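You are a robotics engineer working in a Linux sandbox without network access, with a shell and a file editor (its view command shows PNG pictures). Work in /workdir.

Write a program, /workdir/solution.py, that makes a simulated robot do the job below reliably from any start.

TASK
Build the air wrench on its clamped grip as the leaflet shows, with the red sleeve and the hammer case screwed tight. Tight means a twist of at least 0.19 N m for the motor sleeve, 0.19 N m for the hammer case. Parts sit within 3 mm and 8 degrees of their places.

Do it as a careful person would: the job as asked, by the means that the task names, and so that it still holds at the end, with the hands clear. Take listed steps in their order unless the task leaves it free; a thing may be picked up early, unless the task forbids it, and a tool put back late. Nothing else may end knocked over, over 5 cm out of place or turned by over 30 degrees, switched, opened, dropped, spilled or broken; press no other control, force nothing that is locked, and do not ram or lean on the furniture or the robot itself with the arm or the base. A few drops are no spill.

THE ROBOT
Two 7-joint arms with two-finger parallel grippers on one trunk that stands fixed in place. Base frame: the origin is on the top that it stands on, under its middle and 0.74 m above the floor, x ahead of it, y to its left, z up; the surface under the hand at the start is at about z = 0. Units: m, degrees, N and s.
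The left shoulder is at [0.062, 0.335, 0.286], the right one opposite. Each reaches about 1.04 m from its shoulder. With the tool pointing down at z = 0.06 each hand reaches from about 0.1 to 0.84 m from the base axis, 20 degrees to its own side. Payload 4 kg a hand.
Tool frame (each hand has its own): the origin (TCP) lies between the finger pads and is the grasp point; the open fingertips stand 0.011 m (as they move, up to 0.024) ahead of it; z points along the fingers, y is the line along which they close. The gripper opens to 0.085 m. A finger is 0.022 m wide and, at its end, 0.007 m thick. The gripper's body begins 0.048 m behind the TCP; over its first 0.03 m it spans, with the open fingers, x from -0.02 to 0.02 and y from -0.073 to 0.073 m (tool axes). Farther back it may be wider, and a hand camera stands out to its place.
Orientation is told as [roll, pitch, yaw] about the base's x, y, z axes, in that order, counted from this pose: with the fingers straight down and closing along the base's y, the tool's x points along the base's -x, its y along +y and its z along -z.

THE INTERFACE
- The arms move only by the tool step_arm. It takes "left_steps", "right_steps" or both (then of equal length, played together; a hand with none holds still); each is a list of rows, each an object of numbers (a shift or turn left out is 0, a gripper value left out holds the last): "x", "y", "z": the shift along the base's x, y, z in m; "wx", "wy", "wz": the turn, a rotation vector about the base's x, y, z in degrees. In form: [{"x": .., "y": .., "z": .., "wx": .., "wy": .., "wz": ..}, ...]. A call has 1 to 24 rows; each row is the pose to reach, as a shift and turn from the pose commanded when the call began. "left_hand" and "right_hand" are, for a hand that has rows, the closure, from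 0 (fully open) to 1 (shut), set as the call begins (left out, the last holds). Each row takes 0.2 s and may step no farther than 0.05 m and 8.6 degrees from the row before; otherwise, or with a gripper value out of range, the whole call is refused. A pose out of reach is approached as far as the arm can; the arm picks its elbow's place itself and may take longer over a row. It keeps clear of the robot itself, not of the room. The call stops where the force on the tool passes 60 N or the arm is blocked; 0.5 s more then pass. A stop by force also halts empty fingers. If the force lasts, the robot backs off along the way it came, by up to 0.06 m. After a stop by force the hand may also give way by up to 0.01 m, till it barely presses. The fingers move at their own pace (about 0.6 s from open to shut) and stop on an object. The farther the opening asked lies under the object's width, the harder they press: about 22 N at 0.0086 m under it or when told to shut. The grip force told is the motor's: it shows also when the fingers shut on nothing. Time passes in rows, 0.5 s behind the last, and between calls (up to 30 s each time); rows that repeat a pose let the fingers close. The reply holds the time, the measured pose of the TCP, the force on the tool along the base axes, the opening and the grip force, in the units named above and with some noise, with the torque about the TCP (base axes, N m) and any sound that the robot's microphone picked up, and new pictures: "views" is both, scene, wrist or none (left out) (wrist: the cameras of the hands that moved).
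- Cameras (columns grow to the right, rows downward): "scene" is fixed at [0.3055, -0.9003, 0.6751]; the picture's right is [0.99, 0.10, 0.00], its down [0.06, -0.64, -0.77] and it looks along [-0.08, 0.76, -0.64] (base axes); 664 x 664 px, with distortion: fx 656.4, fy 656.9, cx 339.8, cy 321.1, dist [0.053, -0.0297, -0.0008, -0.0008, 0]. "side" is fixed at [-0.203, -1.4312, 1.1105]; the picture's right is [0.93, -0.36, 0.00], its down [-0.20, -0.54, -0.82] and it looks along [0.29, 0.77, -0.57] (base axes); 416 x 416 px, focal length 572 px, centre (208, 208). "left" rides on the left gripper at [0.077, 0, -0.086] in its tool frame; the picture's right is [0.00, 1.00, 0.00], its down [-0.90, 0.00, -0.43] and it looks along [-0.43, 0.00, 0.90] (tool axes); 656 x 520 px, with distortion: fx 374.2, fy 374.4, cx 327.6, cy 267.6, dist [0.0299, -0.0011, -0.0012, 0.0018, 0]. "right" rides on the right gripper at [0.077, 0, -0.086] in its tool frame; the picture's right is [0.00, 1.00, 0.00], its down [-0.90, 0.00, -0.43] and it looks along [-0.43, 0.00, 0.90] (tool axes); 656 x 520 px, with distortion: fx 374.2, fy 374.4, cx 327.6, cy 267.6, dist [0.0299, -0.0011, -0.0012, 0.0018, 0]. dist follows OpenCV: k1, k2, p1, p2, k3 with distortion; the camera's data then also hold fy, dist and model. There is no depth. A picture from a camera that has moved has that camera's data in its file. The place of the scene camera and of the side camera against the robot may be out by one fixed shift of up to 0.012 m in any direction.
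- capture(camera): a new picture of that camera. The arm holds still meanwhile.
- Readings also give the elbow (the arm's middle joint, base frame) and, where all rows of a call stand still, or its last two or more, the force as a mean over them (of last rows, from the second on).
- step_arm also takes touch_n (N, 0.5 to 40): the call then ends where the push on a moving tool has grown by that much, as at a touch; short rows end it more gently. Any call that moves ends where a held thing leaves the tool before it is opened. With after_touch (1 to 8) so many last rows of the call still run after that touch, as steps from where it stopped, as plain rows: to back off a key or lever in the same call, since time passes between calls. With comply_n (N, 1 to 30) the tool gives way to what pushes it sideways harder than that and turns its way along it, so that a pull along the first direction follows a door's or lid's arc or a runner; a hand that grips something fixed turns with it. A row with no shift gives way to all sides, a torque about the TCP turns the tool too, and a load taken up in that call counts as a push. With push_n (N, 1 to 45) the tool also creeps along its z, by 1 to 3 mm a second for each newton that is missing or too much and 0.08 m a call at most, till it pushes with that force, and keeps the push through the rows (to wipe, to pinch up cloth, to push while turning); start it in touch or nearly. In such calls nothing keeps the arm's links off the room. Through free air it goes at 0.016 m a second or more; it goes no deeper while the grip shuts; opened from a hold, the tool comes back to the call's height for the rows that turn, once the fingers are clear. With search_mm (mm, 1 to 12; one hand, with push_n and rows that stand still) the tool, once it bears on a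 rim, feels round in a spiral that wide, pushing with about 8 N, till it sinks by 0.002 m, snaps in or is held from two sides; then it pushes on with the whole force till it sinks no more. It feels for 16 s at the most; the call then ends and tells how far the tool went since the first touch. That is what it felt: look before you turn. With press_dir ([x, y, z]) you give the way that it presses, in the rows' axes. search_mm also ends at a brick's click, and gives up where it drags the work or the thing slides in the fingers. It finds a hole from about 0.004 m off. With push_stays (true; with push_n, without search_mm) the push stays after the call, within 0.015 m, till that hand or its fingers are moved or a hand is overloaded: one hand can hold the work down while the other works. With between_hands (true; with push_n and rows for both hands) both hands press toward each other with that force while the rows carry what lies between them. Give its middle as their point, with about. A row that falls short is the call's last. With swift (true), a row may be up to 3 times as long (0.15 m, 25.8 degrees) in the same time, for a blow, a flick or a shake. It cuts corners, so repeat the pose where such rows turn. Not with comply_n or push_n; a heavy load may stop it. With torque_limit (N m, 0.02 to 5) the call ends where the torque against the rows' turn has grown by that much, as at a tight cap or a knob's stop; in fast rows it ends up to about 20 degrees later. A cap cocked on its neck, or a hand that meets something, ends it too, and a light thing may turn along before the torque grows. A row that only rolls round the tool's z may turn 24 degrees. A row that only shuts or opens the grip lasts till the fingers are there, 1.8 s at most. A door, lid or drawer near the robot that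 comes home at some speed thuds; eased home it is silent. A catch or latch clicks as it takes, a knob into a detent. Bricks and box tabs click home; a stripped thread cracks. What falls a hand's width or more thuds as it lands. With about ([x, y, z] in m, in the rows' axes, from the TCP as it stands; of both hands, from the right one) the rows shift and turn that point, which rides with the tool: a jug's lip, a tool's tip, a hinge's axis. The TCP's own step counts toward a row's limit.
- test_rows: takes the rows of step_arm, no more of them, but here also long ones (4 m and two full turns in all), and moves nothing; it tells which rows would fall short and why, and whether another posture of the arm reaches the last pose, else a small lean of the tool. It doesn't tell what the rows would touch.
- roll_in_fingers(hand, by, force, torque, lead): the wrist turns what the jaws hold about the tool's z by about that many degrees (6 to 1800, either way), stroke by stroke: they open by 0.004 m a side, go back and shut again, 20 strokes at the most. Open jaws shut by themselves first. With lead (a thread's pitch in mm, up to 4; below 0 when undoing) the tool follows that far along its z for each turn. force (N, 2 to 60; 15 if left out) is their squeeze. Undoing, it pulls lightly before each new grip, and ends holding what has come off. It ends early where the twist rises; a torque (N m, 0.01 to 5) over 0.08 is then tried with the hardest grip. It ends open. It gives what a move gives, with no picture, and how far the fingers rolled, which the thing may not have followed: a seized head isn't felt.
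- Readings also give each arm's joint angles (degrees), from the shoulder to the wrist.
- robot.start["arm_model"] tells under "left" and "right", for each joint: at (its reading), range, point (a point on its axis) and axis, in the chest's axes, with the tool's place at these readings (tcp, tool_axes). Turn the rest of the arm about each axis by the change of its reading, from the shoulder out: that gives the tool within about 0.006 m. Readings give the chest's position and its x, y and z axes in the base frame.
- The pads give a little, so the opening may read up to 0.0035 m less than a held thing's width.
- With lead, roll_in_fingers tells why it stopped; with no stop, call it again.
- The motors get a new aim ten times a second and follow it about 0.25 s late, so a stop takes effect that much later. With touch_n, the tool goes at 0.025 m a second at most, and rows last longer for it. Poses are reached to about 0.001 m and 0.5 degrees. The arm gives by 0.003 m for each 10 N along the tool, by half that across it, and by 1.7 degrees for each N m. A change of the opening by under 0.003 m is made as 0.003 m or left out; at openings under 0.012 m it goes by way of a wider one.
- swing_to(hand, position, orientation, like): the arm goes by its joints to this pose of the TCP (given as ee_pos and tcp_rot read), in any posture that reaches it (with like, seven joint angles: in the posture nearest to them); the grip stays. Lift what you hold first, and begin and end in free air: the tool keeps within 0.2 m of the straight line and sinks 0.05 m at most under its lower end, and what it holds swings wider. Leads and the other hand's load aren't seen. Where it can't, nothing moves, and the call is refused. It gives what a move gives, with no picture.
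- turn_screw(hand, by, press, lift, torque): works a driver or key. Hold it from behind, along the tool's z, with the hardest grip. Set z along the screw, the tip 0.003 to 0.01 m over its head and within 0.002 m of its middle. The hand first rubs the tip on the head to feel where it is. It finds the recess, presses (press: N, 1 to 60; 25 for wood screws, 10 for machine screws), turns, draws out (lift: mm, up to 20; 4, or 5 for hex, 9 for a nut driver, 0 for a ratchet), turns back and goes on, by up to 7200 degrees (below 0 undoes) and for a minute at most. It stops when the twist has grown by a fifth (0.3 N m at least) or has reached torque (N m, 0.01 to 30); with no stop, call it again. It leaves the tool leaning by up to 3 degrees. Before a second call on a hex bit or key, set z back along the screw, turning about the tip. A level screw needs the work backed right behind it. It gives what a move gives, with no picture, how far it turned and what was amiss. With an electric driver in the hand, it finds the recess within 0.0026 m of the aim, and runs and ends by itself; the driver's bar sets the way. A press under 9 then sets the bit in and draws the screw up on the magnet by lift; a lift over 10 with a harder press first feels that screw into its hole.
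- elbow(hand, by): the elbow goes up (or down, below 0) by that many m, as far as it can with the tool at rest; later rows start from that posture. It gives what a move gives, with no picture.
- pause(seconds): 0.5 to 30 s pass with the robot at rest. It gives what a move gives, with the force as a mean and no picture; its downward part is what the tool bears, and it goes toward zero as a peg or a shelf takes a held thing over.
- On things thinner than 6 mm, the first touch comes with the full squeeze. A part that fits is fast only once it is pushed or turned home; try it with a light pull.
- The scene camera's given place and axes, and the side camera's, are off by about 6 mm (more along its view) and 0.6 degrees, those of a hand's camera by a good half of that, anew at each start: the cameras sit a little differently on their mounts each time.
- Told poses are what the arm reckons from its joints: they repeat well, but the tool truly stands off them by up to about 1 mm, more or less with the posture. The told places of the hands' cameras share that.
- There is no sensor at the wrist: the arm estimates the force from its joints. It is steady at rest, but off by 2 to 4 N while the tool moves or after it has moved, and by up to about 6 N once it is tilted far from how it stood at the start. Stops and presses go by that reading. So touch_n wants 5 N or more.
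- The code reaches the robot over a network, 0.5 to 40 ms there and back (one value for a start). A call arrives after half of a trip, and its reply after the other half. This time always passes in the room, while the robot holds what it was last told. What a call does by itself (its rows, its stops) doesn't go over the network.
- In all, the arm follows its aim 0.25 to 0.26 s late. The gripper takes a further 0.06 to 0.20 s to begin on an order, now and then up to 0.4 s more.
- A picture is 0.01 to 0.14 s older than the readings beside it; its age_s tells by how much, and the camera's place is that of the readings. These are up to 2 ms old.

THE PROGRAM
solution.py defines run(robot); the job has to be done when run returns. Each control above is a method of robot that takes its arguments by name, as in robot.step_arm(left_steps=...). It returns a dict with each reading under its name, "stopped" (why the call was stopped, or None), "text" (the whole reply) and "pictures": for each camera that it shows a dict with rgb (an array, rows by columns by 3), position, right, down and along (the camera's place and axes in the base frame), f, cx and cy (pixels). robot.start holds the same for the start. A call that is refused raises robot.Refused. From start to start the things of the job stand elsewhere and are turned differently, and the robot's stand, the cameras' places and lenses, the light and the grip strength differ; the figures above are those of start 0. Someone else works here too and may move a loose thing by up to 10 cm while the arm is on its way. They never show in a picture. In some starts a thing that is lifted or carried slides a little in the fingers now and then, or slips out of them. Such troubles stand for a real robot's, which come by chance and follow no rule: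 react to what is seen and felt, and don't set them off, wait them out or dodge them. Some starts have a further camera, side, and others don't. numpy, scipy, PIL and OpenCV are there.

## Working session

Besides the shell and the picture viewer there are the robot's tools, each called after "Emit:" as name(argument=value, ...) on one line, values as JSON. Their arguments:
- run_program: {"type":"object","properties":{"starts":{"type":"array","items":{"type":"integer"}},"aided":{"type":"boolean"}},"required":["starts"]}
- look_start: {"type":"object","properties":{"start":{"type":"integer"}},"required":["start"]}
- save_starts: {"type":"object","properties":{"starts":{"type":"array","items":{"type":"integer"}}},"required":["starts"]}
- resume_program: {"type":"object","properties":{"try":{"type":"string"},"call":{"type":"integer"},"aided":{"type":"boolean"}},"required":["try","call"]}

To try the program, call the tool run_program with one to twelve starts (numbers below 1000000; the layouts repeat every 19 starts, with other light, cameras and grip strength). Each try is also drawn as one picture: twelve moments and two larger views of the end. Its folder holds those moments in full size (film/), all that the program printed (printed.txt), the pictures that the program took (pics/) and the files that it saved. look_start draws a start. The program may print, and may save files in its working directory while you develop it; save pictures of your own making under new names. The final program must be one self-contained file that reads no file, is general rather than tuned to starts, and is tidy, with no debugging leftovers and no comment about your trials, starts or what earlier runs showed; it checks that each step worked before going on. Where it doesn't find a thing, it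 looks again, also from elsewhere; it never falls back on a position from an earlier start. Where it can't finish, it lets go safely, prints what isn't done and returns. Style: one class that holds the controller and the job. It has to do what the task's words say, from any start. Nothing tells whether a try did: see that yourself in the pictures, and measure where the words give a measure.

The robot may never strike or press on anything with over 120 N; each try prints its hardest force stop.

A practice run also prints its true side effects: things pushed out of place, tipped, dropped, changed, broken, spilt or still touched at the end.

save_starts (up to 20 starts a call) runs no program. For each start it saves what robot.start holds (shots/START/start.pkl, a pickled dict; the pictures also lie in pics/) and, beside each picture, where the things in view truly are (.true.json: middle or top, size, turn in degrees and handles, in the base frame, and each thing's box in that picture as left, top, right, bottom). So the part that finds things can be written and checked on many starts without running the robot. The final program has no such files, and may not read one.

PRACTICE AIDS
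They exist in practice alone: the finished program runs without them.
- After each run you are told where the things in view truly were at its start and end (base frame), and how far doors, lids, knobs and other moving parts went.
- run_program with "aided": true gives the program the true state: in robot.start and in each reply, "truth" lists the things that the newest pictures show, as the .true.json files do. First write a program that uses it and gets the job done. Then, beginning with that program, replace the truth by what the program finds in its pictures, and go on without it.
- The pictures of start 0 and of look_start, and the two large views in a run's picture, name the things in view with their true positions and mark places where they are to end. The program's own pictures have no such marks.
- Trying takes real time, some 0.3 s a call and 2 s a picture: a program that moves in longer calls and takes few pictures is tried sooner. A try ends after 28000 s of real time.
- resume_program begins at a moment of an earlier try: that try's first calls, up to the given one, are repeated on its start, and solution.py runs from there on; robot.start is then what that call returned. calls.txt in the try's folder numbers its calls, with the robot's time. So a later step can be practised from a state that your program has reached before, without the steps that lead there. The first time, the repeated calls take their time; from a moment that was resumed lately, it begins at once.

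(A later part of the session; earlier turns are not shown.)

```bash
cd /workdir; cat src/32_find.py
```

```text
    # ------------------------------------------------------- finding things

    @staticmethod
    def labels(view):
        """The material of each pixel, judged against the bench's own colour in this picture."""
        if view.labels is None:
            level = np.log(view.soft.astype(np.float32) + 4)
            colour = level[..., ::2] - level[..., 1:2]
            some = colour[::4, ::4][view.clear[::4, ::4] > 0]
            green = -some.sum(1)
            bench = np.median(some[green >= np.percentile(green, 75)], 0)
            for _ in range(5):
                distance = norm(some - bench, axis=1)
                bench = np.median(some[distance <= max(0.08, distance.min())], 0)
            red, blue = (colour - bench).transpose(2, 0, 1)
            view.labels = np.argmin([(red - a) ** 2 + (blue - b) ** 2 for a, b in MATERIALS.values()],
                                    0).astype(np.uint8)
        return view.labels

    def material(self, view, names):
        return np.array([name in names for name in MATERIALS], np.uint8)[self.labels(view)]

    def from_above(self, view, images, z):
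        """Pictures laid onto the map of the bench, as if all they show were at this height."""
        rows, columns = ((np.arange(n // 8) * 8 + 3.5) * CELL for n in MAP_SHAPE)
        grid = np.stack(np.broadcast_arrays(rows[:, None] + MAP_ORIGIN[0], columns + MAP_ORIGIN[1], z), -1)
        uv = cv2.resize(self.project(view, grid).clip(-2000, 2000).astype(np.float32), MAP_SHAPE[::-1])
        return [sample(image.astype(np.float32), uv) for image in images]

    def coverage(self, views, names, z):
        """On the map: the share of the views that show these materials there, and how many views."""
        shown, seen = sum(
            np.array(self.from_above(view, [self.material(view, names) & view.clear, view.clear], z))
            * (0.2 if view.hand == self.dazzled and "bench" not in names else 1) for view in views)
        return shown / (seen + 0.1), seen

    @staticmethod
    def stencils(sort, way):
        """For each heading: weights on the map's cells, for the part's patch and against its border."""
        reach = math.ceil((norm(apply(way.T, sort.skin)[:, :2], axis=1).max() + 0.008) / CELL)
        radius = np.hypot(*np.mgrid[-reach:reach + 1, -reach:reach + 1]) * CELL / MM
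        if way.ring:
            outer, inner = way.ring
            patch = (radius <= outer) & (radius >= inner)
            border = (radius > outer + 2) & (radius < outer + 7) | (radius < inner - 3)
            yield 0, patch / patch.sum() - 0.8 * border / border.sum()
            return
        for heading in range(0, 360, 15):
            patch = np.zeros(radius.shape, np.uint8)
            cells = np.round(apply(spin(heading) @ way.T, sort.skin * [0.85, 0.85, 1]) / CELL).astype(int)
            patch[cells[:, 0] + reach, cells[:, 1] + reach] = 1
            border = grown(patch, 0.008) - grown(patch, 0.002)
            yield heading, patch / patch.sum() - 0.6 * border / border.sum()

    def patches(self, views, sort, way, floor, allowed, count):
        """Poses on a floor at which a part's coloured patch stands out, the likeliest first."""
        if not allowed.any():
            return []
        share = self.coverage(views, way.material.split(), floor + way.level)[0].astype(np.float32)
        merit, headings = np.zeros(MAP_SHAPE, np.float32), np.zeros(MAP_SHAPE)
        for heading, stencil in self.stencils(sort, way):
            match = cv2.filter2D(share, -1, stencil) * allowed
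            headings[match > merit] = heading
            merit = np.maximum(merit, match)
        found = []
        while len(found) < count and merit.max() > 0.2:
            cell = np.unravel_index(merit.argmax(), merit.shape)
            spot = frame([*(MAP_ORIGIN + np.array(cell) * CELL), floor])
            found.append(loose_part(sort, spot @ spin(headings[cell]) @ way.T, merit=merit[cell]))
            cv2.circle(merit, (int(cell[1]), int(cell[0])), len(stencil) // 2, 0, -1)
        return found

    def views_of(self, views, point):
        """The three nearest views that show a point."""
        showing = [view for view in views
                   if sample(view.clear, self.project(view, point)[None, None], cv2.INTER_NEAREST)[0, 0]]
        return sorted(showing, key=lambda view: norm(self.camera(view)[:3, 3] - point))[:3]

    def in_rack(self, part):
        return part.sort is VANE and part.T[2, 2] > 0.98 and part.T[2, 3] < 0.01 and self.wood[cells_of(part.T[:3, 3])]

    def across_rack(self, point):
        """The heading of the slots of the rack at a point: square to its length."""
        racks = cv2.connectedComponents(self.wood)[1]
        cells = np.argwhere(racks == racks[cells_of(point)])
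        return bearing_of(np.linalg.eigh(np.cov(cells.T))[1][:, 0])

    def screens_for(self, part):
        """What may hide a part: the work, and the rack that a vane stands in."""
        screens = self.stack("left")
        if self.in_rack(part):
            screens.append((record(tubes=[tube(100, -10, RACK / MM)]), frame([*part.T[:2, 3], 0])))
        return screens

    def settle(self, part, views, span, turns, loose=False):
        """Fits a part's place, heading and roll, and if loose its height and lean; the pose and its score."""
        sort, screens = part.sort, self.screens_for(part)
        trials = [self.align(sort, turned(part.T, turn(Z, degrees), middle_of(part)), views, span,
                             max(span / 12, 0.4 * MM), screens) for degrees in turns]
        T = max(trials, key=lambda trial: trial[1])[0]
        rolls = bool(sort.period and sort.rolls and abs(T[2, 2]) < 0.3)
        if rolls:
            trials = [self.align(sort, T @ spin(degrees), views, 0.0012, 0.0004, screens)
                      for degrees in wrap(np.arange(30) * sort.period / 30, sort.period)]
            T = max(trials, key=lambda trial: trial[1])[0]
        spread = [0.003, 0.003, 0.002 * loose, 5 * (loose or rolls), 5 * loose, 5 * (len(turns) > 1)]
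        T, _ = self.fit(sort, T, views, spread, axes=turn(Z, bearing_of(T[:3, 2])), screens=screens)
        return T, self.score(sort, T, views, screens)

    @staticmethod
    def turns_for(part, within, either_end=False):
        """The turns about the vertical to try for a part whose heading is known within so many degrees."""
        if not upright(part):
            turns = np.arange(0, 360, 4 if part.sort.height > 0.035 else 9)
            return turns[abs(wrap(turns, 180 if either_end else 360)) <= within]
        turns = np.unique(np.arange(-9, 9) * part.sort.period / 18)
        return turns[abs(turns) <= within]

    def work(self):
        """Points all over the grip and what is built on it, and the level of its top."""
        points = np.vstack([apply(T, body.skin) for body, T in self.stack("left")])
        return points, np.percentile(relief(points)[around(self.grip["left"][:3, 3], 0.02) > 0], 60)

    def floors(self, sort, way, everywhere):
        """The levels on which a part may rest, each with its area of the map."""
        points, top = self.work()
        work = relief(points)
        floors = [(self.bench, (self.room == 0) & (work == 0))]
        if way in sort.leanings:
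            floors = [(self.bench, (self.room < 0.03) & (work < 0.02))]
        if sort is VANE and way.ring:
            floors.insert(0, (self.bench + 0.003, self.wood))
        if not everywhere:
            return floors[:1]
        return floors + [(self.bench + RACK, grown(self.wood, 0.004)), (top, around(self.grip["left"][:3, 3], 0.025)),
                         (self.bench + 0.007, (work > 0) & (work < 0.009))]

    def candidates(self, sort, ways, within, views, area, count, everywhere):
        """Parts of a sort as they may rest in an area, each fitted and scored."""
        found = []
        for way in ways:
            loose, span = way in sort.leanings, 0.006 + 0.1 * sort.height * (not way.ring)
            for floor, allowed in self.floors(sort, way, everywhere):
                for part in self.patches(views, sort, way, floor, area * allowed, count):
                    showing = self.views_of(views, middle_of(part))
                    if len(showing) > everywhere:
                        turns = self.turns_for(part, 90 if way.ring else within, either_end=True)
                        if self.in_rack(part):
                            part.T, turns = part.T @ spin(self.across_rack(part.T[:3, 3])), [0]
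                        part.T, score = self.settle(part, showing, span, turns, loose)
                        part.score = score - 0.05 * loose
                        if floor > 0.03 or not self.in_work(part):
                            found.append(part)
        return found

    def in_work(self, part):
        """Whether much of a part would lie within the grip or what is built on it."""
        points = points_of(part)[::5]
        return np.any([inside(body.tubes, apply(inv(T), points)) for body, T in self.stack("left")], 0).mean() > 0.25

    def find_grip(self, views):
        """The grip's pose, from its blue plate and then from its edges."""
        blue = (self.coverage(views, ["blue"], 0.007)[0] > 0.5).astype(np.uint8)
        best = (None, 0.12)
        for blob in cv2.findContours(grown(blue, 0.006), cv2.RETR_EXTERNAL, cv2.CHAIN_APPROX_SIMPLE)[0]:
            box = cv2.boxPoints(cv2.minAreaRect(blob))[:, ::-1] * CELL + MAP_ORIGIN
            short, long = sorted((box[1] - box[0], box[2] - box[1]), key=norm)
            if norm(short) > 0.07 and 0.13 < norm(long) < 0.3:
                for end, degrees in product((0, 180), range(-6, 7)):
                    T = frame([*box.mean(0), 0.001]) @ spin(bearing_of(long) + end) @ frame([-0.052, 0, 0])
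                    trial = self.align(GRIP, T @ spin(degrees), self.views_of(views, T[:3, 3]), 0.02, 0.001)
                    best = max(best, trial, key=lambda pair: pair[1])
        return best[0]

    def map_room(self, views):
        """Heights of all that isn't a part of the job: racks, walls, and bulky or unseen things."""
        share, seen = self.coverage(views, ["bench"], 0.005)
        taken = share * seen < 0.5
        taken[grown(relief(apply(self.grip["left"], GRIP.skin)) > 0, 0.012) > 0] = False
        for points in map(points_of, self.parts):
            taken[grown(relief(points) > 0, 0.012 + 0.25 * points[:, 2].max()) > 0] = False
        wood = opened(self.coverage(views, ["wood"], RACK)[0] > 0.5, 0.002)
        self.wood = opened(1 - opened(1 - wood, 0.014), 0.012)
        for part in self.parts:
            if part.sort is BRONZE:
                self.wood[around(middle_of(part), 0.029) > 0] = 0
        self.wood = opened(self.wood, 0.01)
        steel = (self.coverage(views, STEEL.split(), 0.004)[0] > 0.4) & (relief(*map(points_of, self.parts)) == 0)
        self.clips = np.insert(np.argwhere(steel & grown(self.wood, 0.024)) * CELL + MAP_ORIGIN, 2, 0.004, axis=1)
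        large = grown(opened(taken, 0.05), 0.03) & taken
        stocked = grown(opened(self.wood, 0.036), 0.004)
        wall = opened(self.coverage(views, ["wall"], 0.0)[0] > 0.5, 0.012) & (large | stocked)
        far = MAP_ORIGIN[0] + CELL * np.arange(MAP_SHAPE[0])[:, None] > 0.45
        behind_foot = cv2.dilate(np.cumsum(large * far, 0, np.float32), np.ones((1, 31), np.uint8))
        slope = 0.03 + 1.8 * CELL * np.maximum(cv2.distanceTransform(large, cv2.DIST_L2, 3), behind_foot)
        self.room = np.max([0.012 * (opened(taken, 0.002) & grown(self.wood, 0.02)), RACK * self.wood,
                            0.08 * grown(stocked, 0.01), large * np.minimum(slope, 0.3), wall]
                           + [around(ball, ball[3]) * (ball[2] + ball[3]) for ball in STAND], 0).astype(np.float32)

    def mask_known(self, view):
        """Blanks the racks' clips, the known parts and the work but for its top, lest they pass for a missing part."""
        work, top = self.work()
        off_axis = norm((work - self.grip["left"][:3, 3])[:, :2], axis=1) > 0.032
        flank = (work[:, 2] > 0.008) & (off_axis | (work[:, 2] < top - 0.004))
        points = np.vstack([self.clips, work[flank], *map(points_of, self.parts)])[::2]
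        uv = np.round(self.project(view, points[self.in_sight(view, points, self.stack("left"))])).astype(int)
        columns, rows = uv[((uv >= 0) & (uv < view.clear.shape[::-1])).all(1)].T
        known = np.zeros_like(view.clear)
        known[rows, columns] = 1
        view.clear[cv2.dilate(known, np.ones((7, 7), np.uint8)) > 0] = 0

    def wanted(self):
        """The sorts that are still to be built in and whose place isn't known."""
        sorts = [step.sort for step in self.steps if not step.done]
        for part in self.parts + [self.held] * bool(self.held):
            if part.sort in sorts:
                sorts.remove(part.sort)
        return sorts

    def phantoms_at(self, part):
        """The parts of this sort that were struck off at about this place."""
        return [other for other in self.phantoms
                if other.sort is part.sort and norm(middle_of(other) - middle_of(part)) < 0.01]

    def admit(self, found, least):
        """Adds those candidates to the parts that are wanted, well borne out, and not in another's place."""
        for part in sorted(found, key=lambda part: -part.score - 0.3 * part.merit):
            refuted = sum(1 + (abs(phantom.T[:3, 2] @ part.T[:3, 2]) > 0.98) for phantom in self.phantoms_at(part)) > 3
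            if (part.sort in self.wanted() and part.score > least and part.merit > 0.3 and not refuted
                    and not any(overlap(part, other) for other in self.parts)):
                self.parts.append(part)
                if self.trail is not None: self.log("  FOUND", part.sort.name, part.score, part.merit, middle_of(part) / MM, math.degrees(math.acos(np.clip(part.T[2, 2], -1, 1))))  #D

    def find_parts(self, views, area, tumbled=False):
        """Looks for the wanted sorts in an area: as they usually rest, or in every way if they may have tumbled."""
        area = area * (grown(self.room, 0.004) < 0.03)
        for view in views * tumbled:
            self.mask_known(view)
        for sort in KINDS:
            found = []
            rounds = [(sort.usual, 12, 0.26), (sort.usual, 90, 0.19)]
            if tumbled:
                rounds = [(sort.ways, 90, 0.33), (sort.leanings, 20 if sort.height > 2 * sort.radius else 90, 0.22)]
            for ways, within, least in rounds:
                if sort in self.wanted():
                    free = area * (relief(*map(points_of, self.parts)) == 0)
                    count = self.wanted().count(sort) + (1 if sort.radius > 0.015 or tumbled else 4)
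                    found += self.candidates(sort, ways, within, views, free, count, tumbled)
                    self.admit(found, least)
```

```bash
cd /workdir; ls dev; cat dev/lg.sh; dev/lg.sh 017 1010 1680 2500 | cut -c1-300 | tail -40
```

```text
__pycache__
build.py
cal12.pkl
cal8.pkl
calall.py
calfix.py
calfix2.py
calfix3.py
calfix4.py
calfix5.py
calfix6.py
calfix7.py
calpad.py
caltest.py
cam.py
colstat.py
core0.py
dettest.py
dimfit.py
drops.py
dry.py
e1.py
edit1.py
eng.py
kin.py
lg.sh
mont.py
mounts.pkl
mounts2.pkl
none0.pkl
none6.pkl
nonetest.py
o1.txt
o2.txt
obs.pkl
partdims.py
partdims2.py
plantest.py
rb.py
rect.py
rv.py
seek2.py
seektest.py
show.py
slidstat.py
sol.py
stats.py
stock.py
survey0.py
t.py
t.txt
t0.txt
t1.py
t2.py
top.py
vanecol.pkl
#!/bin/bash
# usage: lg.sh run start [from] [to]
grep -E "^[0-9]+ " /workdir/runs/$1_start$2/log.txt | awk -v a=${3:-0} -v b=${4:-99999} '$1>=a && $1<=b' | grep -v -E "^\S+     (swing|trim${5:+|$5})" | sed -E 's/the force on the tool changed by as much as was asked.*got/TOUCH/; s/stopped in row [0-9]+ \([a-z]+ hand\): //; s/; the commanded pose is now the measured one//; s/ 0\.0\]/]/g; s/\[-?0\.0 -?0\.0\]//g' | cut -c1-200
1701   screw 164.90 the twist at the wrist rose to the torque asked for 181.00 []
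```

```bash
cd /workdir; cat runs/017_start1005/log.txt | grep -v "swing\|trim" | awk '$1>200 && $1<520' | cut -c1-220 | tail -70
```

```text
237   shut 52.00 [0.2 -0.0 -0.3] [0.7 0.3 0.1]
242     look 26
242   sight 0.76 [-0.2 -0.1 0.0] [0.0 0.0 0.0]
242   held 0.37 1
247   in True 103.36 want 40.50 [0.2 -0.4] [0.4 0.3 -3.8]
247     look 27
258   search 57.02 stopped in row 3 (left hand): it sank and bears again, or is held from two sides; the commanded pose is now the measured one and): it sank and bears again, or is held from two sides; the commanded pose
258   in True 57.02 want 40.50 [-3.5 -2.3] [0.3 -1.5 -3.2]
258     look 28
276   search 56.38 None sition: [0.0002, 0.0, 0.2858]
278   in True 56.58 want 40.50 [-6.1 -2.6] [0.2 -0.5 -2.7]
278     look 29
294   search 54.90 None hest position: [0.0002, 0.0, 0.2858]
296   in True 55.71 want 40.50 [-5.9 -1.8] [-1.7 -0.3 -1.4]
296     look 30
313   search 55.52 None hest position: [0.0002, 0.0, 0.2858]
318     look 31
318   sight 0.75 [-0.2 0.1 0.0] [0.0 0.0 0.0]
318   watch 8.86 0.17
318   DETOUR
321   UNCLEAR right [323.0 -520.0 464.0] [104.8 -80.9 244.2] 0.28
332     look 32
332   DETOUR
335   UNCLEAR right [104.8 -80.9 524.2] [323.0 -520.0 314.0] 0.15
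345   sight 0.67 [-0.4 -1.4 0.4] [0.0 0.0 0.0]
345   held 0.10 2
345   SLID 0.43 [-0.9 0.1 -0.4] [0.3 -38.3 1.0]
345 MISHAP the bronze plate sits awry in the fingers
355     look 33
355   held 0.06 1
355   SLID 0.31 [-4.9 -0.1 0.7] [-0.0 -4.9 -1.0]
359   down True [-0.0 -0.1 0.6] [2.2 0.1 0.4]
362 MISHAP the bronze plate can't be reached
369 SEEK ['bronze plate'] [400.0 340.0 0.0]
374     look 34
379     look 35
387     look 36
387   FOUND bronze plate 0.40 0.81791854 [400.9 339.8 25.3] 90.02
387 PICK cage 0.00 [129.7 28.3 21.2] right 44.00 [230.0 0.0 0.0] 0.47 57.00 [460.0 -420.0 21.2]
405     look 37
405   seen cage 0.48 [0.6 0.4 0.0] [0.0 0.0 0.3]
405   wider cage 0.48 [0.6 0.4 0.0] [0.0 0.0 0.3]
408   at [0.2 0.0 -0.4] False False
410   shut 43.60 [-0.2 -0.2 -0.4] [1.4 0.1 1.7]
419     look 38
419   held 0.55 1
423   down True [-0.3 -0.5 0.5] [-0.2 -0.7 -1.5]
426 PICK sleeve 90.00 [212.8 -141.3 29.4] right 60.00 [90.0 55.0 0.0] 8.34 73.00 [560.0 -460.0 40.4]
437     look 39
437   seen sleeve 0.42 [0.2 -0.9 0.0] [0.0 -0.0 -0.3]
440   at [-0.2 -0.3 -0.3] False False
442   shut 60.10 [0.2 -0.0 -0.6] [1.5 -0.3 -0.2]
445 REFUSED it found no way there; nothing moved [56.5 23.9 -2.9 104.4 6.9 86.3 7.6] [-36.5 20.2 0.0 131.1 69.6 -39.4 -33.2]
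456     look 40
456   held 0.38 1
461   down True [-0.1 -0.3 0.4] [0.1 0.2 1.1]
464 PICK vane 0.00 [288.7 315.9 22.4] right 11.00 [90.0 15.0 0.0] 1.93 24.00 [420.0 -60.0 19.4]
483     look 41
483   seen vane 0.56 [0.6 0.1 0.0] [0.0 0.0 1.7]
483   wider vane 0.56 [0.6 0.1 0.0] [0.0 0.0 2.4]
486   at [0.2 0.2 -0.3] False False
487   shut 10.80 [-0.1 -0.2 -0.4] [0.3 1.8 -1.3]
493     look 42
498   down True [0.3 -0.2 0.3] [0.8 0.3 0.7]
500 PICK rotor 0.00 [257.3 95.9 40.4] right 12.00 [240.0 0.0 0.0] 0.01 25.00 [240.0 100.0 40.4]
512     look 43
512   seen rotor 0.53 [0.1 0.3 0.0] [0.0 0.0 0.5]
512   wider rotor 0.53 [0.1 0.3 0.0] [0.0 0.0 0.5]
515   at [-0.0 -0.2 -0.3] False False
516   shut 12.00 [0.2 -0.1 -0.1] [2.0 1.2 0.7]
```

```bash
cd /workdir; ls runs/017_start1010; cat runs/017_start1010/printed.txt | tail; tail -12 runs/017_start1010/log.txt | cut -c1-300;  tail -8 runs/017_start1010/calls.txt | cut -c1-400; echo; awk '$1>215 && $1<260' runs/017_start1005/log.txt | cut -c1-200
```

```text
calls.txt
film
film.png
log.txt
pics
printed.txt
solution.py
views.pkl
Trying again: the bearing is not in the fingers
Trying again: the sleeve is not in the fingers
Trying again: the pin is not in the fingers
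Trying again: the spring is not in the fingers
Trying again: the anvil is not in the fingers
Trying again: the anvil sits awry in the fingers
Trying again: the case is not in the fingers
Trying again: the left arm finds no way
Trying again: the left arm finds no way
Trying again: the right arm finds no way
1585   shut 54.40 [-0.4 0.2 -0.1] [1.4 -0.8 -0.3]
1590     swing left 28.10 2.10 [57.3 7.0 -0.3 91.0 0.1 82.2 3.5] 0.37
1591     look 162
1591   sight 0.61 [0.6 -0.3 0.0] [0.0 0.0 0.0]
1591   held 0.32 1
1592     trim [-0.4 0.1] [-0.1 -0.0 0.0]
1593     trim [0.7 0.5] [-0.0 -0.0 0.0]
1594     trim [-0.4 -0.9] [-0.1 -0.0 0.0]
1603   in True 113.45 want 111.50 [-0.2 -0.4] [1.2 -0.2 1.3]
1666   screw 165.20 None 950.00 []
1701   screw 164.90 the twist at the wrist rose to the torque asked for 181.00 []
1707     swing left 53.20 3.00 [-35.0 1.4 -1.7 103.9 -0.1 74.8 33.0] 2.12
889 1594.4 s step_arm
890 1599.7 s step_arm
891 1602.7 s step_arm
892 1666.1 s roll_in_fingers
893 1701.1 s roll_in_fingers
894 1703.2 s step_arm
895 1703.9 s step_arm
896 1706.9 s swing_to

218     swing right 148.50 8.30 [85.4 -11.7 -1.1 138.5 -0.4 53.2 78.6] 2.15
218     look 24
218   FOUND bronze plate 0.60 0.68274355 [87.9 -132.9 5.4] 0.00
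218 PICK bronze plate 0.00 [87.9 -132.9 5.4] left 52.00 [0.0 0.0 -8.0] 2.19 65.00 None
226     swing right 118.50 8.30 [-33.1 2.8 3.4 102.3 -0.3 74.9 36.4] 3.40
232     swing left 105.60 5.50 [83.9 32.6 -2.9 100.1 2.2 47.2 30.4] 2.90
233     look 25
233   seen bronze plate 0.48 [0.2 -0.0 0.0] [0.0 0.0 -0.3]
233   wider bronze plate 0.48 [0.2 -0.1 0.0] [0.0 0.0 -0.3]
234     trim [0.0 -0.1] [-0.2 0.0 -0.3]
235   at [-0.0 0.2 -0.4] False False
237   shut 52.00 [0.2 -0.0 -0.3] [0.7 0.3 0.1]
241     swing left 18.80 1.60 [66.1 18.1 -1.8 110.6 0.6 51.5 12.8] 1.80
242     look 26
242   sight 0.76 [-0.2 -0.1 0.0] [0.0 0.0 0.0]
242   held 0.37 1
244     trim [0.0 -0.9] [-0.1 -0.2 0.1]
244     trim [0.0 1.5] [-0.1 -0.2 0.1]
245     trim [-0.2 -1.1] [0.0 -0.2 0.1]
247   in True 103.36 want 40.50 [0.2 -0.4] [0.4 0.3 -3.8]
247     look 27
258   search 57.02 stopped in row 3 (left hand): it sank and bears again, or is held from two sides; the commanded pose is now the measured one and): it sank and bears again, or is held from two sides
258   in True 57.02 want 40.50 [-3.5 -2.3] [0.3 -1.5 -3.2]
258     look 28
```

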